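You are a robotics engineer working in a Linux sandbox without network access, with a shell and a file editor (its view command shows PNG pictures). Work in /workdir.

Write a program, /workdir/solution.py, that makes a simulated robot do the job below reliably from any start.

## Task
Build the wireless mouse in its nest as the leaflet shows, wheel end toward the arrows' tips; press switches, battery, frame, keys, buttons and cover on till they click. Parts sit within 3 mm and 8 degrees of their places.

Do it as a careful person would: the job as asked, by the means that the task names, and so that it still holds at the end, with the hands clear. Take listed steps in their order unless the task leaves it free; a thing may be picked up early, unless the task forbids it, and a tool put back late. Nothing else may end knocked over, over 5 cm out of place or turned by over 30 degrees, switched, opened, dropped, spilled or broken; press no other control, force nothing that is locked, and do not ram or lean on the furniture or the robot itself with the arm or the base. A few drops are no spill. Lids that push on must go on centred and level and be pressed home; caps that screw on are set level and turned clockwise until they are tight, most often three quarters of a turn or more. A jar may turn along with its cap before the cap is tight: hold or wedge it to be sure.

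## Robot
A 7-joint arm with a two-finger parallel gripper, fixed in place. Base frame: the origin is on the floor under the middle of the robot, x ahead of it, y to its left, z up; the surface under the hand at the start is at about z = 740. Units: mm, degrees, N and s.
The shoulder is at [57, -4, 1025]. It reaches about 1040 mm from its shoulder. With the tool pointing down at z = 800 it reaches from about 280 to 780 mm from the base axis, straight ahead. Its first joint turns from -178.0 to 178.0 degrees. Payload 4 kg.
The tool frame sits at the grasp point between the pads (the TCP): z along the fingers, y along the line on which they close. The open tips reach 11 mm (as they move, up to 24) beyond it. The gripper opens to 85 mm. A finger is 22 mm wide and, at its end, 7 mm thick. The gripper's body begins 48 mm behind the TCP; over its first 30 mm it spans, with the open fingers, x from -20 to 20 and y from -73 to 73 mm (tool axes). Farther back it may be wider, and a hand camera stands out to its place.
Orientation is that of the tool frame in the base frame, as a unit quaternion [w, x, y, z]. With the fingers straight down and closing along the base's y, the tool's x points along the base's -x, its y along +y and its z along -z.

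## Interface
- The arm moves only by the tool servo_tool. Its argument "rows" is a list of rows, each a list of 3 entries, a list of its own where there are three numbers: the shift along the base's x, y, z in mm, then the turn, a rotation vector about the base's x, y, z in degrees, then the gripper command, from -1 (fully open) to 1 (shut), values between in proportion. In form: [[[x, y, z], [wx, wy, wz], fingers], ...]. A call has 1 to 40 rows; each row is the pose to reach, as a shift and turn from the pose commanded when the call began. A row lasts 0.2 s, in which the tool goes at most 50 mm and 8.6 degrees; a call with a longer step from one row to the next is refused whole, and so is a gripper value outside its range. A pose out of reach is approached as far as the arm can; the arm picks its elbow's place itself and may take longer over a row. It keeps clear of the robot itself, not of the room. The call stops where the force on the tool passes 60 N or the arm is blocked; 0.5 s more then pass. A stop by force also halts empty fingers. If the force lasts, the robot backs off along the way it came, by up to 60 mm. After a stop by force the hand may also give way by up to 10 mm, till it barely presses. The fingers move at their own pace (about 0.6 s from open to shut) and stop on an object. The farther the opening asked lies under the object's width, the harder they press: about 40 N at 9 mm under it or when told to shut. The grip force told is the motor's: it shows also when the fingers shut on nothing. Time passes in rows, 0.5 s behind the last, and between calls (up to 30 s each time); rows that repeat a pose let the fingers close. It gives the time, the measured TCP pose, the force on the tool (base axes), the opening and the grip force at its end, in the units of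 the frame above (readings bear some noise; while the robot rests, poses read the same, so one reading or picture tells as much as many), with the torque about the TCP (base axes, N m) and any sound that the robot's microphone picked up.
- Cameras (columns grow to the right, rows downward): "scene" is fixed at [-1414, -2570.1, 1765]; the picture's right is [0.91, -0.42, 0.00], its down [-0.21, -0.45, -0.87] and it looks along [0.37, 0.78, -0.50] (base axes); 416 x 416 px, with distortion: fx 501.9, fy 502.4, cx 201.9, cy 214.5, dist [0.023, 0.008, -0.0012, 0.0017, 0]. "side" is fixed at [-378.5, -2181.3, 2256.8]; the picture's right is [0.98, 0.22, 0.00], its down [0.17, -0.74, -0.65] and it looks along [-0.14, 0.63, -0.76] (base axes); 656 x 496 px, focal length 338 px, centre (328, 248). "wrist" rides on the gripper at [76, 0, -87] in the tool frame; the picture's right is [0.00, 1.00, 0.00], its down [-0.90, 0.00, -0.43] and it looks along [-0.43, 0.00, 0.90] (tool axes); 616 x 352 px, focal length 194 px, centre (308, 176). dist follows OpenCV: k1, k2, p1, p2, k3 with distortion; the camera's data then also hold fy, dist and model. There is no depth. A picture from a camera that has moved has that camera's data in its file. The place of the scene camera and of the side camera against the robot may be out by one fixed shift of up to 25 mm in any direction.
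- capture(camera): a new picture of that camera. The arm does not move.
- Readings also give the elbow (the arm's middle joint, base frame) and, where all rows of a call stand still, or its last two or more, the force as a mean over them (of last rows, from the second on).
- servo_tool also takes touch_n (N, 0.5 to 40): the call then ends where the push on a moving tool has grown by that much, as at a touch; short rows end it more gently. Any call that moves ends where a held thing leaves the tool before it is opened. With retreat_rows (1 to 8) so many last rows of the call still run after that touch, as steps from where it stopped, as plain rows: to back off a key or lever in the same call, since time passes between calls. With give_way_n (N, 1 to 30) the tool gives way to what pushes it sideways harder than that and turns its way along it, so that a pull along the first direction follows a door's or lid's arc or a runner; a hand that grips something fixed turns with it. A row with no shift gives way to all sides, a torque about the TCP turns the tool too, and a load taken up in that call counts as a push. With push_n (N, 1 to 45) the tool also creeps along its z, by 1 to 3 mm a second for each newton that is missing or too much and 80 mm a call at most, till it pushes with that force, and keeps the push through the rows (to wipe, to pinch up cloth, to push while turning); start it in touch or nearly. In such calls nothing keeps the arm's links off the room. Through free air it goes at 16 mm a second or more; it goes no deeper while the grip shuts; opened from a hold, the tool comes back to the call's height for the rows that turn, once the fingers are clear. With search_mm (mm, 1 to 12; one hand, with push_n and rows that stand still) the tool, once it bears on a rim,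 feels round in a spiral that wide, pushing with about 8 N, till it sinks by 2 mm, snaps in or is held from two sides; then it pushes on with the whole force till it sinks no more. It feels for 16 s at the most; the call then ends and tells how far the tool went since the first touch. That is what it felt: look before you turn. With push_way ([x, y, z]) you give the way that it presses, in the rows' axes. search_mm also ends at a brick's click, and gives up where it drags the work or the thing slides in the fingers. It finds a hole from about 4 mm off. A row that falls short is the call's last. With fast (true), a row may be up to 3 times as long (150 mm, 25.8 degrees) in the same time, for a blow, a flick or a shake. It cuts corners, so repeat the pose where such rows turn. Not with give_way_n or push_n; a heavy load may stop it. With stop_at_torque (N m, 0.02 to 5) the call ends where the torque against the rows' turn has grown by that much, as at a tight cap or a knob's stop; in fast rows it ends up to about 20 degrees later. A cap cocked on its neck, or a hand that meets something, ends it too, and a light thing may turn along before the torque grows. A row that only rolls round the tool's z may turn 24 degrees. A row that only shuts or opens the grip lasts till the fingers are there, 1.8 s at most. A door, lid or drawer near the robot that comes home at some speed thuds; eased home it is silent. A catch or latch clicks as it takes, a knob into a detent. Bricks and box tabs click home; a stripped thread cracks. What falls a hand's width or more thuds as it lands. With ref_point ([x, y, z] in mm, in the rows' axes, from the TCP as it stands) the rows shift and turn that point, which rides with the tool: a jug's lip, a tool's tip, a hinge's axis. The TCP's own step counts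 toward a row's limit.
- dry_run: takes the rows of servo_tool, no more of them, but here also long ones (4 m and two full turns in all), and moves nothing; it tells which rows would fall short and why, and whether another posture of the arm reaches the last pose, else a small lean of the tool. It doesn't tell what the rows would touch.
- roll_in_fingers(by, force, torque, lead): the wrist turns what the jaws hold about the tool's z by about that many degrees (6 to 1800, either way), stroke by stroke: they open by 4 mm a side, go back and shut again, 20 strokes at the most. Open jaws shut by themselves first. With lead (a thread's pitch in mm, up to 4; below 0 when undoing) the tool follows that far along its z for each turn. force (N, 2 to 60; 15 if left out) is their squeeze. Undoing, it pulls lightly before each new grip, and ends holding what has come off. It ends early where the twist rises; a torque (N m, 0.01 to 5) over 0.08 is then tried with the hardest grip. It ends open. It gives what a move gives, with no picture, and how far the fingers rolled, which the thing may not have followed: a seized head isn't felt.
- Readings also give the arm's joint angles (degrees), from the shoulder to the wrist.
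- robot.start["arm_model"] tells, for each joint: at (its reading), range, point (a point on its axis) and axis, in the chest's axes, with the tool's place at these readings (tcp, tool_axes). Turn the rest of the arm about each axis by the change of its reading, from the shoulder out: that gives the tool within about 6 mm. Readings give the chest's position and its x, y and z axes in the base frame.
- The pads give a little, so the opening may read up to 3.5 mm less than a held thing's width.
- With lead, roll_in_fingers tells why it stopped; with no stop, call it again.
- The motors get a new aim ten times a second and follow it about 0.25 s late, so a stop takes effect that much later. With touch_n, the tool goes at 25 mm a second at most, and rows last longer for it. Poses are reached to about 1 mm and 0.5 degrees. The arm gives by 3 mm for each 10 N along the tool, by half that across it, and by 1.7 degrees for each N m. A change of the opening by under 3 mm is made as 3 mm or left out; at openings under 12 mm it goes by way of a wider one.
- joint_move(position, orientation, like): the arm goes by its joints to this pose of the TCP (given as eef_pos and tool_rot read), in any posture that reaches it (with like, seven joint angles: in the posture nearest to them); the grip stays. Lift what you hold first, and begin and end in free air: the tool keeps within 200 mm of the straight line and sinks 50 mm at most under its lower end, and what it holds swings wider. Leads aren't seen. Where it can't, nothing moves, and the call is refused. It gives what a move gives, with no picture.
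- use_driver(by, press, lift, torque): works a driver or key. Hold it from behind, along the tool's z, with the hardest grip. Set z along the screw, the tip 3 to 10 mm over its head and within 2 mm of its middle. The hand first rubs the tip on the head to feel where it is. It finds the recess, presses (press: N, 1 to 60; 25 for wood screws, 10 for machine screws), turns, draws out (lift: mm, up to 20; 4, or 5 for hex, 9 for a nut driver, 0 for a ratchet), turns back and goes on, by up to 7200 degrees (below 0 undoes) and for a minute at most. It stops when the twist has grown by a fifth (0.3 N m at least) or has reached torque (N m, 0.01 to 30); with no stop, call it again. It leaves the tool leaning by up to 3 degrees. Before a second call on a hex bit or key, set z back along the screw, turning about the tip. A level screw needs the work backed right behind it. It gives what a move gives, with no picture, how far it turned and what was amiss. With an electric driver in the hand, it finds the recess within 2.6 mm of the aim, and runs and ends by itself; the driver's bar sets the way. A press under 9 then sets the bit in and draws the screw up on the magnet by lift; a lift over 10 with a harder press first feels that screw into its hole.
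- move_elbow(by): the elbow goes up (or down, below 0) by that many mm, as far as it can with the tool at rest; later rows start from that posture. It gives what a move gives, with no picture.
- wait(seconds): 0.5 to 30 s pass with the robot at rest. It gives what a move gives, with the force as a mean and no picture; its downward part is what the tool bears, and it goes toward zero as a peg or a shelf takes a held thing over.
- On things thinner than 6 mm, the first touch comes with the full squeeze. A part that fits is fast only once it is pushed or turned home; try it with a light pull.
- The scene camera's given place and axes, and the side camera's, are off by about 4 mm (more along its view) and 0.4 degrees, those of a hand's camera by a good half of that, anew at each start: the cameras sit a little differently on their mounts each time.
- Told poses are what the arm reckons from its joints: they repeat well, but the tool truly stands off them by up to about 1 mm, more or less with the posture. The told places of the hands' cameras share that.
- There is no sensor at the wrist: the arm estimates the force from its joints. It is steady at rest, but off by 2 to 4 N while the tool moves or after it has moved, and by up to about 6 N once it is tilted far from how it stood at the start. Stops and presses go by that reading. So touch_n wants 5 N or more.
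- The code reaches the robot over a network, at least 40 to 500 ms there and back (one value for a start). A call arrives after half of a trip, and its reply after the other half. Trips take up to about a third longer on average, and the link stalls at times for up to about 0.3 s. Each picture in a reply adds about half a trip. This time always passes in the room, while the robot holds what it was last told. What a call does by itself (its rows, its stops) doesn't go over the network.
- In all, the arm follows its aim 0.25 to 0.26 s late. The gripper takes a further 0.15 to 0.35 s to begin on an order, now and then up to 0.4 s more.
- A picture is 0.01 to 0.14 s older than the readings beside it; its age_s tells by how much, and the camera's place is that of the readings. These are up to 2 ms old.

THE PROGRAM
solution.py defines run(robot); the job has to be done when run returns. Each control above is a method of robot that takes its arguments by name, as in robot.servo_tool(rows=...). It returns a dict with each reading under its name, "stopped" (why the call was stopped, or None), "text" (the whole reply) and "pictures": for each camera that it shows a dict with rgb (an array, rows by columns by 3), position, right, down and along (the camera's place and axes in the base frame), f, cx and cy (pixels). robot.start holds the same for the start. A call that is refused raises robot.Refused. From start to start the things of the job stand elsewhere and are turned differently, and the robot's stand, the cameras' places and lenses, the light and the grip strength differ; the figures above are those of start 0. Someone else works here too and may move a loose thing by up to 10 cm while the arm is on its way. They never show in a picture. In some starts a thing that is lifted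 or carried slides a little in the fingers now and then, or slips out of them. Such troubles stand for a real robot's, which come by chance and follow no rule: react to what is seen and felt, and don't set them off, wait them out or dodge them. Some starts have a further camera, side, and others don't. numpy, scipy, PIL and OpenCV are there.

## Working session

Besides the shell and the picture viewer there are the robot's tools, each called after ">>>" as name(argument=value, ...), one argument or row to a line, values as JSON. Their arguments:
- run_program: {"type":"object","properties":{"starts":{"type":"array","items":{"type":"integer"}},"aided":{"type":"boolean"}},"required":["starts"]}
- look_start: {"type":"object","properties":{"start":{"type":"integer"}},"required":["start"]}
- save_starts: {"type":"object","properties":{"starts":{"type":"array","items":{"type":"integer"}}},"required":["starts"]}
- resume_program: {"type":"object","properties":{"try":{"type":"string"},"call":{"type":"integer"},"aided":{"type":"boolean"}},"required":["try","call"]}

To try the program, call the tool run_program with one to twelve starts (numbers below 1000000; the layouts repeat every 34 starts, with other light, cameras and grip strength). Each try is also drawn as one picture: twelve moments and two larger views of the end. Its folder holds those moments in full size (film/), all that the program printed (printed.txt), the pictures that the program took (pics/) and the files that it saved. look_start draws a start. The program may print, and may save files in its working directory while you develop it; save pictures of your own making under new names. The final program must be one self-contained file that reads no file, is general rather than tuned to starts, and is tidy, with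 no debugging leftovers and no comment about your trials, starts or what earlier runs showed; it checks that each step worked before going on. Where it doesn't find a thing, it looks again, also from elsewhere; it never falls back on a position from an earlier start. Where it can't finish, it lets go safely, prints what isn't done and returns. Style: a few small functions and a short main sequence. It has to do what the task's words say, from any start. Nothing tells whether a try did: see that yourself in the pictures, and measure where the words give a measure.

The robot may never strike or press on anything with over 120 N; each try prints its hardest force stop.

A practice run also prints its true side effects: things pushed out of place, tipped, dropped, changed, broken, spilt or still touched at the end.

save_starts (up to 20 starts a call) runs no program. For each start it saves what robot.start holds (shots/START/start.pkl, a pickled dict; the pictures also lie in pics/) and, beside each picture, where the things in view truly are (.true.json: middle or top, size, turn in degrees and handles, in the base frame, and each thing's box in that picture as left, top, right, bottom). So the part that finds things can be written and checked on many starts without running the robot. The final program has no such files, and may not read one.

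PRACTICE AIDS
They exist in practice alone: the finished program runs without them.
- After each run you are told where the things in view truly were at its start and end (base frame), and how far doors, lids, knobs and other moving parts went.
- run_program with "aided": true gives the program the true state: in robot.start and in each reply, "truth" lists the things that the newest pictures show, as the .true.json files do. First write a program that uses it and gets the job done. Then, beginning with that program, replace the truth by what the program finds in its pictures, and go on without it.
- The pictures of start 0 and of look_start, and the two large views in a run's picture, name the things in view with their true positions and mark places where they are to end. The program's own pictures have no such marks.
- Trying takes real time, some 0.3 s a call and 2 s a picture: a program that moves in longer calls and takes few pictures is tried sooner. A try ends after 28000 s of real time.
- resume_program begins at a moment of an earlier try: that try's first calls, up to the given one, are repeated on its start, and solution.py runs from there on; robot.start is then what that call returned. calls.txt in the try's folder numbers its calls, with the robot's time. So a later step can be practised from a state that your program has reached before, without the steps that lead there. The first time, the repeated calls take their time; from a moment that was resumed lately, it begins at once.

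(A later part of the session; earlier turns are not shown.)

```bash
cd /workdir && ls && ls src bak
```

```text
P5.pkl
P5b.pkl
P5c.pkl
P5d.pkl
P5e.pkl
__pycache__
bak
base_lib.py
bd.py
c1.py
c10.py
c11.py
c12.py
c13.py
c2.py
c3.py
c4.py
c5.py
c6.py
c7.py
c8.py
c9.py
cal.py
cal2.py
cal3.py
cal3.txt
chk.sh
d1.py
e1.py
e2.py
ed.py
endm.py
ev.py
fin.py
final.py
gb.py
gb2.py
gb3.py
inner.py
ld.py
leaflets.json
lf1.py
lf2.py
lf3.py
lf4.py
lf5.py
lf6.py
lfd.py
lft.py
m1.py
m2.py
m3.py
m4.py
m5.py
mk.sh
o.sh
off.py
p1.py
p2.py
p3.py
p4.py
p5.py
p6.py
pics
r1.pkl
r2.pkl
rim.py
rl.py
runs
s.py
shots
show_true.py
solution.py
sq.py
src
start0
t1.py
t10.py
t2.py
t3.py
t4.py
t5.py
t6.py
t7.py
t8.py
t9.py
tl.py
u1.py
u10.py
u11.py
u12.py
u13.py
u2.py
u3.py
u4.py
u5.py
u6.py
u7.py
u8.py
u9.py
v
vt.py
w1.py
w10.py
w11.py
w12.py
w13.py
w2.py
w3.pkl
w3.py
w4.pkl
w4.py
w5.py
w6.py
w7.py
w8.py
w9.py
bak:
final_a.py
final_b.py
final_c.py
src_022
src_023
src_027
src_034
src_036
src_038
src_039
src_042
src_043
src_047
src_049
src_051
src_055
src_058

src:
a_geo.py
b_shapes.py
c_view.py
d_parts.py
dev.py
e_arm.py
f_bench.py
g_handle.py
h_fit.py
x_board.py
x_btn.py
x_dyn.py
x_far.py
x_flip.py
x_grip.py
x_high.py
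x_lost.py
x_plate.py
x_probe.py
x_search.py
x_skew.py
x_survey.py
x_top.py
x_unw.py
z_main.txt
```

```bash
cd /workdir && cat fin.py && python fin.py && wc final.py && diff bak/final_c.py final.py
```

```text
# builds the tidy final program from src/ -> final.py
import ast, glob, re, sys
s = ''.join(open(f).read() for f in sorted(glob.glob('/workdir/src/[a-k]_*.py')))
def dev(n):
    if isinstance(n, ast.Expr) and isinstance(n.value, ast.Call) and getattr(n.value.func, 'id', '') in ('log', 'sabotage', 'checkpoint'): return True
    return isinstance(n, ast.If) and not n.orelse and all(map(dev, n.body))
kill = set()
for n in ast.walk(ast.parse(s)):
    if isinstance(n, ast.stmt) and dev(n): kill |= set(range(n.lineno, n.end_lineno + 1))
s = '\n'.join(l.rstrip() for i, l in enumerate(s.split('\n'), 1) if i not in kill)
s = s[:s.index('def build(bench')] + open('/workdir/src/z_main.txt').read()
open('/workdir/final.py', 'w').write(s)
for i, l in enumerate(s.split('\n'), 1):
    if len(l) > 130 or re.search(r'\b(log|truth|REC|LAST|extra)\b', l): print(i, len(l), l)
print(len(s.split('\n')), 'lines')
1531 lines
 1530 10021 77298 final.py
356a357
>     beneath: grips on the part turned upside down about y, where it isn't enough to take it like a box.
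363c364
<     def __init__(self, name, shape, signs, hold, others, comes=((), 0), falls=(), turns=(0,), spot=None):
---
>     def __init__(self, name, shape, signs, hold, others, comes=((), 0), falls=(), turns=(0,), spot=None, beneath=()):
365a367
>         self.beneath = [(turn(y=180) @ tips, width) for tips, width in beneath]
404a407
>           blocks=[box(0, -5.5, 40, 15, 1.2, 1.5)] + [box(s * 16.1, 13, 8.8, 26, 1.2, 1.5) for s in SIDES],
408c411,412
<     [grip(-13.45, -5, 4.5, 0, 13.8), grip(-13.45, -8, 4.5, 90, 10.8)], comes=((), 12), falls=[()])
---
>     [grip(-13.45, -5, 4.5, 0, 13.8), grip(-13.45, -8, 4.5, 90, 10.8)], comes=((), 12), falls=[(), (0, 175)],
>     beneath=[grip(0, 0, -4.5, 90, 42), *(grip(s * 16.1, 17, -4.5, 90, 9.8) for s in SIDES)])
876a881
> GREEN = 0.62    # the greenness that tells the board from a bare rest and from another product's board
896a902,907
> def greenness(view, pose):
>     """The share of the board's bare corners that, in this pose, don't show the colour of a light thing."""
>     bare = [(s * x, y) for s in SIDES for x in (14, 16.5, 19) for y in (-25, -17, -14, 7, 12, 17, 22)]
>     return 1 - view.read(BOARD.tints(view) & (view.colour[..., 1] > 0.9), apply(pose, level(bare, 1.6))).mean()
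> 
> 
963a975,976
>         if part is BOARD and score < 0.5 and max(greenness(each, pose) for each in views) < GREEN:
>             continue
974a988,1008
> def seek_board(bench, point):
>     """Seeks the board by its edges all about a point, since off its rest it hardly stands out from the mat."""
>     with contextlib.suppress(Trouble):
>         view, points = overlook(bench, point), around(np.r_[point[:2], bench.table], 95)[::2]
>         points = points[view.read(cv2.dilate((view.loose & view.open).astype(np.uint8), np.ones((25, 25))), points) > 0]
>         if not len(points):
>             return None
>         pose, score = search(BOARD, BOARD.rests[1:], [view], points, weight=lambda pose: greenness(view, pose) ** 3)
>         if score < 0.25 or greenness(view, pose) < GREEN:
>             return None
>         middle = apply(pose, BOARD.middle)
>         views = [view := overlook(bench, middle), overlook(bench, middle, 0.55)]
>         pose, score = search(BOARD, BOARD.rests, views, around(np.r_[middle[:2], bench.table], 12))
>         if score < 0.45:
>             pose, score = search_tilted(bench, BOARD, views, middle + [0, 0, 8], lambda pose: greenness(view, pose) ** 3)
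>         if score > 0.36 and greenness(view, pose) > GREEN and not bench.on_nest(pose[:3, 3]):
>             view.others = view.thing & ~silhouette(view, BOARD, pose, 3)
>             return pose, view
>     return None
> 
> 
1011a1046,1047
>         if part is BOARD:
>             yield from (seek_board(bench, near + off) for off in level([(0, 0), *disc(0, 0, 120, 6)], 0))
1229c1265
<     tips, width = next(hold for hold in (part.hold, *part.others) if abs(hold[0][0, 1]) > 0.9 and hold[1] > 20)
---
>     tips, width = next(hold for hold in (*part.beneath, part.hold, *part.others) if abs(hold[0][0, 1]) > 0.9 and hold[1] > 20)
1237a1274,1275
>     elif pose[2, 2] < -0.85 and part.beneath:
>         holds = part.beneath
1295c1333
<     *(Step(SWITCH, (s * 16.45, 32.8, 9.4), 3, 1.8, hand(s * 6.5, 0, 6.5, 0), play=3) for s in SIDES),
---
>     *(Step(SWITCH, (s * 16.45, 32.8, 9.4), 3, 4.2, hand(s * 6.5, 0, 6.5, 0), play=3) for s in SIDES),
```

```bash
cd /workdir && cp final.py solution.py && cp final.py bak/final_d.py && cp -r src bak/src_064 && sed -n 1,520p final.py
```

```text
"""Builds the wireless mouse in its nest, guided by the hand camera."""
import contextlib
import functools
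import itertools

import cv2
import numpy as np
from scipy.ndimage import binary_fill_holes
from scipy.spatial import ConvexHull
from scipy.spatial.transform import Rotation


class Trouble(Exception):
    """A step did not work."""


class Missing(Exception):
    """A part can't be had."""


class Slip(Trouble):
    """The held part has fallen."""


# ---------------------------------------------------------------- poses (4 x 4, mm and degrees)

def shift(x=0.0, y=0.0, z=0.0):
    T = np.eye(4)
    T[:3, 3] = x, y, z
    return T


def turn(x=0.0, y=0.0, z=0.0):
    """The turn with this rotation vector."""
    T = np.eye(4)
    T[:3, :3] = cv2.Rodrigues(np.radians([x, y, z]))[0]
    return T


def at(x, y, z, yaw=0.0):
    return shift(x, y, z) @ turn(z=yaw)


def raised(pose, by):
    return shift(z=by) @ pose


def hand(x, y, z, heading, lean=0.0):
    """A tool pose with the camera's side toward heading and the fingers leaning that way."""
    return at(x, y, z, heading) @ turn(y=-lean) @ turn(x=180)


inv = np.linalg.inv


def apply(T, points):
    return np.asarray(points, float) @ T[:3, :3].T + T[:3, 3]


def rotvec(T):
    return Rotation.from_matrix(T[:3, :3]).as_rotvec(degrees=True)


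def wrap(angle):
    return (angle + 180) % 360 - 180


def bearing(v):
    return np.degrees(np.arctan2(v[1], v[0]))


def apart(A, B):
    """Level distance between two poses."""
    return np.linalg.norm(A[:2, 3] - B[:2, 3])


# ---------------------------------------------------------------- shapes

SIDES = (-1, 1)


def rect(x, y, width, length):
    return np.array([[-1, -1], [1, -1], [1, 1], [-1, 1]]) * [width / 2, length / 2] + [x, y]


def disc(x, y, radius, corners=16):
    angles = np.arange(corners) * 2 * np.pi / corners
    return np.c_[np.cos(angles), np.sin(angles)] * radius + [x, y]


def both_sides(half):
    half = np.array(half, float)
    return np.r_[half, half[::-1] * [-1, 1, 1][:half.shape[1]]]


def level(outline, *heights):
    """The outline's corners at each of these heights."""
    return np.vstack([np.c_[outline, np.full(len(outline), z)] for z in heights])


def box(x, y, width, length, foot, top):
    return level(rect(x, y, width, length), foot, top)


class Shape:
    """A thing as the camera sees it, made of convex solids and flat marks.

    Sharp solids show all their edges and smooth ones their outline; hollow ones hide nothing, blocks only hide.
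    Inner marks lie in the first smooth solid and show from below.
    """

    def __init__(self, sharp=(), smooth=(), hollow=(), blocks=(), marks=(), inner=()):
        self.corners = np.vstack([*sharp, *smooth, *hollow, *blocks, *marks])
        self.hulls = [ConvexHull(solid) for solid in [*sharp, *smooth, *blocks]]
        drawn = [*enumerate(self.hulls[:len(sharp) + len(smooth)]), *((-1, ConvexHull(solid)) for solid in hollow)]
        up = np.array([0.0, 0.0, 1.0])
        edges = [(a, b, up, -up, False, -1) for mark in marks for a, b in zip(mark, np.roll(mark, 1, 0))]
        edges += [(a, b, -up, -up, True, len(sharp)) for mark in inner for a, b in zip(mark, np.roll(mark, 1, 0))]
        for k, hull in drawn:
            for (face, j), other in np.ndenumerate(hull.neighbors):
                n1, n2 = hull.equations[[face, other], :3]
                if other > face and n1 @ n2 < 0.99999:
                    ends = hull.points[np.delete(hull.simplices[face], j)]
                    edges.append((*ends, n1, n2, 0 <= k < len(sharp) and n1 @ n2 < 0.7, k))
        samples = []
        for a, b, *rest in edges:
            length = np.linalg.norm(b - a)
            count = int(length / 1.3) + 1
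            samples += [(a + (b - a) * (i + 0.5) / count, (b - a) / length, *rest) for i in range(count)]
        self.points, self.ways, self.n1, self.n2, self.sharp, self.owner = map(np.array, zip(*samples))

    def hides(self, points, eye, owner=-1):
        """Which of these points are hidden from the eye by the shape."""
        rays = eye - points
        hidden = np.zeros(len(points), bool)
        for k, hull in enumerate(self.hulls):
            height = points @ hull.equations[:, :3].T + hull.equations[:, 3] + 0.02
            slope = rays @ hull.equations[:, :3].T + 1e-9
            enter = np.where(slope < 0, -height / slope, 0).max(1)
            leave = np.where(slope > 0, -height / slope, 1).min(1)
            hidden |= (leave > np.maximum(enter, 0)) & (owner != k)
        return hidden

    def edges(self, eye):
        """Points on the edges that show from the eye, and the edges' directions."""
        front1, front2 = (((eye - self.points) * n).sum(1) > 0 for n in (self.n1, self.n2))
        shown = np.flatnonzero((front1 != front2) | (front1 & self.sharp))
        shown = shown[~self.hides(self.points[shown], eye, self.owner[shown])]
        return self.points[shown], self.ways[shown]


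def tip_depth(gap):
    """How far the finger tips reach beyond the TCP at this opening."""
    return np.sqrt(57.15 ** 2 - (gap / 2 - 5.6) ** 2) - 32.75


def hand_balls(gap):
    """The middles, in the tool frame, and the radii of balls that hold the hand with its camera and the wrist."""
    tip, half = tip_depth(gap), gap / 2
    pairs = [(0, half + 5, tip - 10, 15.5), (0, half + 12, tip - 32, 17), (0, half + 16, tip - 52, 21), (0, 42, -70, 33),
             (72, 25, -95, 28)]
    balls = np.array([(x, s * y, z, radius) for s in SIDES for x, y, z, radius in pairs]
                     + [(0, 0, -back, radius) for back, radius in ((30, 20), (100, 45), (170, 52), (240, 52), (310, 60))])
    return balls[:, :3], balls[:, 3]


def finger_shape(gap):
    """The gripper in the tool frame; its marks are the pads' edges that stand out against the table."""
    tip, half = tip_depth(gap), gap / 2
    pads = [box(0, s * (half + 3.5), 21.4, 7, tip - 37.5, tip) for s in SIDES]
    links = [box(0, s * (half + 11), 17, 8, tip - 45, tip - 8) for s in SIDES]
    knuckles = [box(0, s * (half + 34), 39, 70, -70, tip - 46) for s in SIDES]
    edges = np.array([[(-10.7, half, tip - 35), (-10.7, half, tip)], [(-10.7, half, tip), (10.7, half, tip)],
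                      [(10.7, half + 7, tip - 8), (10.7, half + 7, tip - 2)]])
    return Shape(blocks=pads + links + knuckles + [box(0, 0, 42, 150, -70, -46)], marks=[*edges, *edges * [1, -1, 1]])


# ---------------------------------------------------------------- pictures

MOUNT = shift(75.7, 0, -87) @ turn(y=-25.5) @ turn(z=90)    # the hand camera's nominal place on the tool
MAT = np.array([0.45, 1.0, 0.78])                           # the table's green; colours are scaled to it


def covered(size, clouds, margin):
    """A mask of the picture's border and of the convex hulls of these clouds of pixels, widened by a margin."""
    mask = np.zeros(size, np.uint8)
    for pixels in clouds:
        cv2.fillConvexPoly(mask, cv2.convexHull(np.rint(pixels).astype(np.int32)), 1)
    return cv2.dilate(mask, np.ones((2 * margin + 1,) * 2), borderValue=1) > 0


class View:
    """A picture of the hand camera, with the poses of the tool and the camera."""

    def __init__(self, picture, tool, mount, gap, held=None):
        self.rgb = picture["rgb"].astype(np.float32)
        self.light = (self.rgb / 255) ** 2.2
        self.focal, self.centre = picture["f"], np.array([picture["cx"], picture["cy"]]) - 0.5
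        self.size = np.array(self.rgb.shape[1::-1])
        self.tool, self.camera, self.fingers = tool, tool @ mount, finger_shape(gap)
        soft = cv2.GaussianBlur(self.rgb, (0, 0), 0.6) + 4
        red, green, blue = soft[..., 0] / soft[..., 1], soft[..., 1], soft[..., 2] / soft[..., 1]
        mat = (red < 0.7) & (blue > 0.6) & (blue < 1) & (green > 45)
        self.colour = soft * MAT / (np.median(soft[mat], 0) if mat.any() else 110 * MAT)
        self.tint = self.colour[..., ::2] / self.colour[..., 1:2]
        self.thing = np.linalg.norm(self.tint - MAT[::2], axis=2) > 0.17
        solids = [hull.points for hull in self.fingers.hulls] + ([] if held is None else [held])
        self.open = ~covered(green.shape, [self.project(apply(tool, points)) for points in solids], 3)

    def project(self, points, camera=None):
        local = apply(inv(self.camera if camera is None else camera), points)
        return local[..., :2] / np.maximum(local[..., 2:], 1) * self.focal + self.centre

    def ground(self, pixels, z):
        """Where the rays through these pixels meet the level z."""
        rays = np.c_[(pixels - self.centre) / self.focal, np.ones(len(pixels))] @ self.camera[:3, :3].T
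        eye = self.camera[:3, 3]
        return eye + rays * (z - eye[2]) / np.minimum(rays[:, 2:], -0.05)

    def pixels(self, points):
        return np.moveaxis(np.clip(np.rint(self.project(points)), 0, self.size - 1).astype(int), -1, 0)

    def read(self, layer, points):
        """A layer's values where these points show."""
        u, v = self.pixels(points)
        return layer[v, u]

    def signs(self, u, v, z):
        """The length and width of a patch of pixels at the level z, and its hue, vividness and brightness."""
        width, length = np.sqrt(12 * np.abs(np.linalg.eigvalsh(np.cov(self.ground(np.c_[u, v], z)[:, :2].T))))
        vivid = np.linalg.norm(self.tint[v, u] - MAT[::2], axis=1)
        red, green, blue = self.colour[v, u][vivid >= np.median(vivid)].mean(0)
        tint = np.array([red, blue]) / green - MAT[::2]
        return np.array([length, width, bearing(tint), np.linalg.norm(tint), green])

    def blobs(self, z):
        """The middles and signs of the loose things that show whole on the mat."""
        _, labels, stats, _ = cv2.connectedComponentsWithStats((self.loose | ~self.open).astype(np.uint8))
        for label in 1 + np.flatnonzero((stats[1:, 4] >= 6) & (stats[1:, 4] < 20000)):
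            v, u = np.nonzero(labels == label)
            middle = self.ground(np.c_[u, v], z).mean(0)
            if self.open[v, u].all() and self.slant(middle) < 1.25:
                yield middle, self.signs(u, v, z)

    def slant(self, points):
        """The tangent of the angle between straight down and the line of sight to these points."""
        rays = points - self.camera[:3, 3]
        return np.linalg.norm(rays[..., :2], axis=-1) / -rays[..., 2]

    def edginess(self):
        """How much of an edge there is at each pixel, for eight directions of the edge."""
        down, right = np.gradient(cv2.GaussianBlur(self.rgb, (0, 0), 0.8), axis=(0, 1))
        angles = np.arange(8) * np.pi / 8
        rise = np.array([np.linalg.norm(down * np.cos(a) - right * np.sin(a), axis=2) for a in angles], np.float32)
        rise = np.maximum(rise - 1.3 * np.roll(rise, 4, 0) - 1, 0) * self.open
        return rise / (rise + 5)

    def agreement(self, shape, pose, shifts):
        """How well the shape's edges lie on the picture's, in this pose moved by each of the shifts."""
        points, ways = shape.edges(apply(inv(pose), self.camera[:3, 3]))
        points, ahead = (apply(pose, p[::len(p) // 70 + 1]) for p in (points, points + ways))
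        direction = np.rint(bearing((self.project(ahead) - self.project(points)).T) / 22.5).astype(int) % 8
        u, v = self.pixels(points + shifts[:, None])
        return self.edginess[direction, v, u].mean(1)

    def match(self, shape, pose, others, reach):
        """Pairs a shape's edges with the picture's: (points, pixels found, normals, strengths)."""
        eye = self.camera[:3, 3]
        points, ways = shape.edges(apply(inv(pose), eye))
        for other, place in [*others, (self.fingers, self.tool)]:
            if other is not shape or place is not pose:
                shown = ~other.hides(apply(inv(place) @ pose, points), apply(inv(place), eye))
                points, ways = points[shown], ways[shown]
        pixels = self.project(apply(pose, points))
        along = self.project(apply(pose, points + ways)) - pixels
        scale = np.linalg.norm(along, axis=1)
        keep = (pixels > 4).all(1) & (pixels < self.size - 5).all(1) & (scale > 0.25 * np.median(np.r_[scale, 0]))
        points, pixels, along = points[keep], pixels[keep], along[keep] / scale[keep, None]
        if not keep.any():
            return points, pixels, along, np.zeros(0)
        normals = along[:, ::-1] * [-1, 1]
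        steps = np.arange(-reach - 1, reach + 1.01, 0.25)
        lines = pixels[:, None] + steps[:, None] * normals[:, None]
        profile = sum(cv2.remap(self.light, (lines + s * along[:, None]).astype(np.float32), None, cv2.INTER_CUBIC)
                      for s in (-0.6, 0, 0.6)) / 3
        rise = np.linalg.norm(profile[:, 4:] - profile[:, :-4], axis=2)
        before, here, after, steps = rise[:, :-2], rise[:, 1:-1], rise[:, 2:], steps[3:-3]
        merit = (here >= before) * (here > after) * here ** 0.35 * np.exp(-0.5 * (steps / (0.6 * reach)) ** 2)
        best = np.arange(len(merit)), merit.argmax(1)
        a, b, c = before[best], here[best], after[best]
        offset = steps[best[1]] + np.clip(0.125 * (a - c) / np.minimum(a - 2 * b + c, -1e-9), -0.2, 0.2)
        grey = 255 * np.maximum(profile.mean((1, 2)), 0.003) ** (1 / 2.2)
        contrast = b * 116 * (grey / 255) ** -1.2
        strength = np.clip((contrast - 3) / (6 + 0.1 * grey), 0, 1) * (merit[best] > 0)
        return points, pixels + offset[:, None] * normals, normals, strength


def align(scene, spread, reaches):
    """Finds the values that lay the models' edges on the pictures', and tells which share of them fits.

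    scene(values) lists (view, camera, shape, pose, other bodies); spread is how far each value may be off zero.
    """
    values, spread = np.zeros(len(spread)), np.array(spread, float)
    for reach in reaches:
        pairs = []
        for view, camera, shape, pose, others in scene(values):
            view.camera = camera
            pairs.append(view.match(shape, pose, others, reach))

        def misfit(trial):
            return np.concatenate([((view.project(apply(pose, points), camera) - found) * normals).sum(1)
                                   for (view, camera, _, pose, _), (points, found, normals, _) in zip(scene(trial), pairs)])

        first, strength = misfit(values), np.concatenate([pair[3] for pair in pairs])
        slopes = np.stack([(misfit(values + nudge) - first) / 0.01 for nudge in 0.01 * np.eye(len(values))], 1)
        step = np.zeros(len(values))
        for _ in range(6):
            weighted = slopes.T * strength / (1 + ((first + slopes @ step) / (0.3 * reach)) ** 2)
            step = -np.linalg.solve(weighted @ slopes + np.diag(spread ** -2), weighted @ first + values / spread ** 2)
        values = values + step
    return values, np.sum(strength * np.exp(-((first + slopes @ step) / 0.6) ** 2)) / max(len(strength), 10)


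def nudged(pose, values, axes=np.eye(4)):
    """The pose, shifted along and turned about these axes through its own origin."""
    frame = axes.copy()
    frame[:3, 3] = pose[:3, 3]
    return frame @ shift(*values[:3]) @ turn(*values[3:6]) @ inv(frame) @ pose


def fit(shape, pose, views, spread, others=(), axes=np.eye(4), reaches=(3, 2, 1.5, 1.25)):
    """The pose near the given one at which the shape fits the pictures, and how well (0 to 1)."""
    values, score = align(lambda v: [(view, view.camera, shape, nudged(pose, v, axes), others) for view in views],
                          spread, reaches)
    return nudged(pose, values, axes), score


# ---------------------------------------------------------------- the parts (x right, y to the wheel end, z from the foot)

def inset(outline, by):
    sides = np.roll(outline, -1, 0) - outline
    inward = sides[:, ::-1] * [-1, 1] / np.linalg.norm(sides, axis=1)[:, None]
    before = np.roll(inward, 1, 0)
    return outline + by * (inward + before) / (1 + (inward * before).sum(1))[:, None]


def grip(x, y, z, heading, width, lean=0.0):
    """A hold on a part: the pose of the middle of the finger tips, and the part's width there."""
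    return hand(x, y, z, heading, lean), width


class Part:
    """signs: ranges of its blob's length, width, hue, vividness and brightness on the table.

    hold: the grip for fitting it; others: further grips, for moving it on the table.
    beneath: grips on the part turned upside down about y, where it isn't enough to take it like a box.
    comes: the turn and the height at which it is laid out; falls: the turns by which it may lie besides.
    turns: the turns about z after which it is the same.
    spot: for a box with a white spot on its top, how far to the sides of the middle the spot has ended,
    and the turns after which the box differs by that spot alone.
    """

    def __init__(self, name, shape, signs, hold, others, comes=((), 0), falls=(), turns=(0,), spot=None, beneath=()):
        self.name, self.shape, self.signs = name, shape, np.reshape(signs, (-1, 5, 2))
        self.hold, self.others, self.turns, self.spot = hold, others, turns, spot
        self.beneath = [(turn(y=180) @ tips, width) for tips, width in beneath]
        self.size = np.ptp(shape.corners, axis=0)
        self.on_stand, self.large = comes[1] > 0, self.size.max() > 50
        self.middle = shape.corners.min(0) + self.size / 2
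        self.rests = [raised(self.resting(turn(*comes[0])), comes[1]), *(self.resting(turn(*angles)) for angles in falls)]

    def resting(self, pose):
        """The pose, shifted so that the part's middle is over the origin and its lowest corner at zero."""
        return shift(*-apply(pose, self.middle)[:2], -apply(pose, self.shape.corners)[:, 2].min()) @ pose

    def tints(self, view):
        """A mask of the pixels that have about the part's colour."""
        tint = np.moveaxis(view.tint - MAT[::2], -1, 0)
        low, high = self.signs[:, 2, 0].min() - 8, self.signs[:, 2, 1].max() + 8
        return (low < bearing(tint)) & (bearing(tint) < high) & (np.hypot(*tint) > 0.7 * self.signs[0, 3, 0])

    def resembles(self, signs):
        return ((self.signs[..., 0] <= signs) & (signs <= self.signs[..., 1])).all(1).any()


OUTLINE = both_sides([[7.6, -57], [16.6, -53], [23.6, -46.3], [27.7, -35.2], [29, -18.2], [28.65, 0], [27.9, 20],
                      [26.9, 37], [23.1, 47.4], [17.5, 54], [7.9, 56.3]])
NEST = Shape(marks=[level(rect(0, 0, 103.1, 154.9), 0)]
             + [level([[s * 41 - 6, 24], [s * 41 + 6, 24], [s * 41, 44.1]], 0) for s in SIDES])
POCKETS = [(0, -3.7, 20.6, 14.8, 5.4), (0, -21.5, 36.6, 13.9, 7.1)] + [(x, -37.1, 10.8, 10.6, 7.3) for x in (-14, 0, 14)]
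BOTTOM = Part(
    "bottom",
    Shape(hollow=[np.r_[level(OUTLINE, 0, 7), level(inset(OUTLINE, 2.5), 10.4)]],
          blocks=[level(inset(OUTLINE, 1), 0.5, 2)],
          sharp=[box(s * 16.45, 24.3, 2.3, 33.9, 2.4, 7.8) for s in SIDES] + [box(s * 8, 33.3, 5.5, 7.4, 2.4, 18) for s in SIDES],
          marks=[level(rect(x, y, w + 2.2, l + 2.2), top) for x, y, w, l, top in POCKETS]),
    [96, 125, 48, 66, 15, 40, 0.3, 0.55, 0, 0.76], grip(0, -5, 1.5, 90, 57.6), [grip(0, 33.3, 9, 0, 7.4)], falls=[(175,)])
LENS = Part(
    "lens", Shape(sharp=[box(0, 0, 19.9, 13.8, 0, 3.6), box(0, 0, 9.7, 7.4, 3.6, 12.5)]),
    [12, 29, 9, 23, 15, 40, 0.25, 0.55, 0.95, 3], grip(0, 0, 6.8, 0, 7.4),
    [grip(0, 0, 0.8, 0, 13.8), grip(0, 0, 0.8, 90, 19.9)], falls=[(110,), (0, 120), (180,)], turns=(0, 180))
BOARD = Part(
    "board",
    Shape(sharp=[box(-13.45, -5, 10.8, 13.8, 1.6, 9.2), box(14.55, -5, 6.9, 12, 1.6, 6.8)],
          smooth=[box(x, y, 8.25, 15.07, 1.6, 3.7) for x, y in ((-16.4, 17), (16.4, 17), (0, -5))],
          blocks=[box(0, -5.5, 40, 15, 1.2, 1.5)] + [box(s * 16.1, 13, 8.8, 26, 1.2, 1.5) for s in SIDES],
          marks=[level(both_sides([[19.5, -27], [21, -25.5], [21, 26.8], [11.2, 26.8], [11.2, 3.4]]), 1.2),
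                 level(rect(0, -19, 12.4, 10), 1.6)] + [level(disc(s * 16.4, -21, 1.8, 8), 1.6) for s in SIDES]),
    [62, 84, 55, 72, 0, 22, 0.3, 0.6, 0.7, 3], grip(-17, -5, 5, 0, 13.8),
    [grip(-13.45, -5, 4.5, 0, 13.8), grip(-13.45, -8, 4.5, 90, 10.8)], comes=((), 12), falls=[(), (0, 175)],
    beneath=[grip(0, 0, -4.5, 90, 42), *(grip(s * 16.1, 17, -4.5, 90, 9.8) for s in SIDES)])
SWITCH = Part(
    "switch", Shape(sharp=[box(0, 0, 5.9, 12.6, 0, 7)]),
    [6, 24, 5, 18, -6, 14, 0.6, 3, 0, 3], grip(0, 0, 2.6, 0, 12.6), [grip(0, 0, 1, 90, 5.9)],
    comes=((0, 90), 0), falls=[(), (90,)], turns=(0, 180), spot=(2.7, [(0, 180)]))
WHEEL = Part(
    "wheel",
    Shape(smooth=[apply(turn(y=90), level(disc(0, 0, radius, 24), -half, half)) for radius, half in ((12.9, 3.4), (1.5, 9))]),
    [[41, 60, 39, 53, -8, 22, 0.3, 0.65, 0.8, 1.8], [16, 38, 8, 32, -20, 25, 0.3, 0.7, 0.3, 3]],
    grip(0, 0, 4.5, 90, 6.8), [grip(0, 0, -2, 0, 25.8)],
    comes=((), 5.7), falls=[(), (0, 64)], turns=(0, 180))
WEIGHT = Part(
    "weight", Shape(sharp=[level(disc(0, 0, 4.8, 20), 0, 13.8)]),
    [8, 28, 8, 17, -70, -22, 0.3, 1, 0, 3], grip(3, 0, 8.7, 0, 9.8), [grip(0, 0, 4, 0, 9.8)],
    falls=[(0, 90)], turns=range(0, 360, 30))
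BATTERY = Part(
    "battery", Shape(smooth=[box(0, 0, 35.2, 12.6, 0, 12.5)], marks=[level(rect(0, 0, 22.1, 8.1), 12.5)]),
    [12, 50, 11, 32, 50, 100, 0.4, 1.3, 0, 3], grip(0, 0, 8.8, 90, 35.2), [grip(0, 0, 2, 0, 12.6)],
    falls=[(180,), (0, 90)], turns=(0, 180), spot=(5.3, [(90,), (180,), (270,)]))
HOLES = [both_sides([[12.5, -43.4], [15.7, -42.1], [16.9, -39], [16.9, -15.7], [15.7, -12.6], [12.5, -11.3]]),
         rect(0, 33.4, 9.3, 28.2)]
FRAME = Part(
    "frame",
    Shape(smooth=[level(OUTLINE, 0, 11.6), level(both_sides([[18.6, 51], [17.5, 54], [7.9, 56.3]]), 8.6, 15.4)],
          sharp=[box(0, 7.5, 10, 23.5, 11.6, 15)], marks=[level(hole, 11.6) for hole in HOLES],
          inner=[level(inset(OUTLINE, 2), 0), *(level(hole, 10.5) for hole in HOLES)]),
    [98, 128, 54, 70, 15, 40, 0.3, 0.55, 0.7, 1.4], grip(0, -3, 2, 90, 57.6), [grip(0, -50.2, 2, 0, 13.6)], falls=[(180,)])
KEY = Part(
    "key", Shape(sharp=[box(0, 0, 6.7, 8.6, 0, 15.1)]),
    [7, 27, 6, 20, -22, -6, 0.45, 1.6, 0, 3], grip(0, -5.5, 8, 90, 6.7), [grip(0, 0, 3, 0, 8.6)],
    comes=((0, 90), 0), falls=[(), (90,)], turns=(0, 180), spot=(2.7, [(0, 180)]))
BUTTON_TOP = np.array([[11.8, -27.8, 15.8], [10.3, -14.8, 15.3], [11.8, -0.6, 10], [11.5, 15, 6.5], [11.5, 27.8, 3],
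                       [-4.2, 27.4, 3.8], [-7.3, 24.2, 3.4], [-9.7, 14.8, 3.1], [-10.6, -6.1, 3.9], [-11.45, -27.9, 5.2],
                       [-0.4, -27.8, 12.3]])
LEFT, RIGHT = (Part(
    name, Shape(smooth=[np.r_[BUTTON_TOP, BUTTON_TOP * [1, 1, 0]] * [s, 1, 1]]),
    [49, 74, 18, 38, 12, 40, 0.3, 0.55, 1.3, 4], grip(0, 0, -0.9, 0, 55.6), [grip(0, -10, 0, 90, 22.6)],
    falls=[(-76, -143 * s), (0, 90 * s)])
    for name, s in (("left button", 1), ("right button", -1)))
COVER_RIM = both_sides([[7.55, -26.2], [16.3, -22.4], [22.8, -15.8], [27.5, -4], [29.1, 12.4], [28.6, 26.5]])
COVER_TOP = both_sides([[4, 26.2, 16.5], [12.2, 26.2, 14.9], [21.8, 26.2, 10.8], [4, 10, 16.6], [13, 10, 14.5],
                        [21, 10, 10.5], [4, -3, 14.5], [13, -3, 12.5], [7.2, -15.4, 11.5]])
COVER = Part(
    "cover", Shape(smooth=[np.r_[level(COVER_RIM, 0, 5.1), COVER_TOP]]),
    [49, 70, 45, 60, 15, 40, 0.3, 0.55, 1.2, 4], grip(0, 13, 0.8, 90, 58), [grip(0, 0, 0.8, 0, 52.7)], falls=[(171,), (-90,)])
PARTS = [BOTTOM, LENS, BOARD, SWITCH, WHEEL, WEIGHT, BATTERY, FRAME, KEY, LEFT, RIGHT, COVER]


def upright(pose):
    return pose[2, 2] > 0.95


ON_TABLE = [3, 3, 0.01, 0.01, 0.01, 8]     # how far a fit may shift and turn a part
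ANYHOW = [3, 3, 3, 12, 12, 8]


def around(point, radius):
    """Points all about this one, on its level."""
    grid = np.stack(np.meshgrid(*[np.arange(-radius, radius + 0.1, 1.5)] * 2, [0]), -1).reshape(-1, 3)
    return point + grid[np.linalg.norm(grid, axis=1) <= radius]


def search(part, rests, views, points, spread=ON_TABLE, weight=lambda pose: 1):
    """Tries the part in these rests, turned every way, at each of the points; gives the best pose, and how well it fits."""
    middle, guesses = points.mean(0), []
    for rest in rests:
        poses = [at(*middle, yaw) @ rest for yaw in np.linspace(0, 360, int(1.3 * part.size.max()) + 12, endpoint=False)]
        merits = np.array([sum(view.agreement(part.shape, pose, points - middle) for view in views) for pose in poses])
        best = merits.max(1)
        peaks = [k for k in np.argsort(-best) if best[k] >= np.take(best, [k - 1, k + 1], mode="wrap").max()]
        guesses += [(best[k], shift(*points[merits[k].argmax()] - middle) @ poses[k]) for k in peaks[:4]]
    guesses.sort(key=lambda guess: -guess[0])

    def explained(found):
        length = sum(len(part.shape.edges(apply(inv(found[0]), view.camera[:3, 3]))[0]) for view in views)
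        return (found[1] - 0.15) * length ** 0.7 * weight(found[0])

    return max((fit(part.shape, pose, views, spread) for _, pose in guesses[:24]), key=explained)


# ---------------------------------------------------------------- the arm

def told_pose(reading):
    pose = shift(*reading["eef_pos"])
    pose[:3, :3] = Rotation.from_quat(np.roll(reading["tool_rot"], -1)).as_matrix()
    return pose


def told_camera(picture):
    pose = shift(*picture["position"])
    pose[:3, :3] = Rotation.from_matrix(np.stack([picture[k] for k in ("right", "down", "along")], 1)).as_matrix()
    return pose


class Arm:
    """Moves the tool by way of (radius, bearing, height, twist, lean) about the first joint, and takes pictures."""

    def __init__(self, robot):
        self.robot, self.reading = robot, robot.start
        model = robot.start["arm_model"]
        joints = np.array(model["point"]) + robot.start["chest position"]
        self.shoulder = np.r_[joints[0, :2], joints[1, 2]]
        self.span = np.linalg.norm(joints[3] - joints[1]) + np.linalg.norm(joints[5] - joints[3])
        self.hand_length = np.linalg.norm(np.subtract(model["tcp"], model["point"][5]))
        self.aim, self.twist, self.fingers = self.tool, 0.0, -1.0
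        self.mount, self.offsets = MOUNT, []
        self.clicks = 0                         # catches heard to snap in, less those heard to pop out
        self.part, self.held = None, None       # what the fingers hold, and its pose in the tool frame
```

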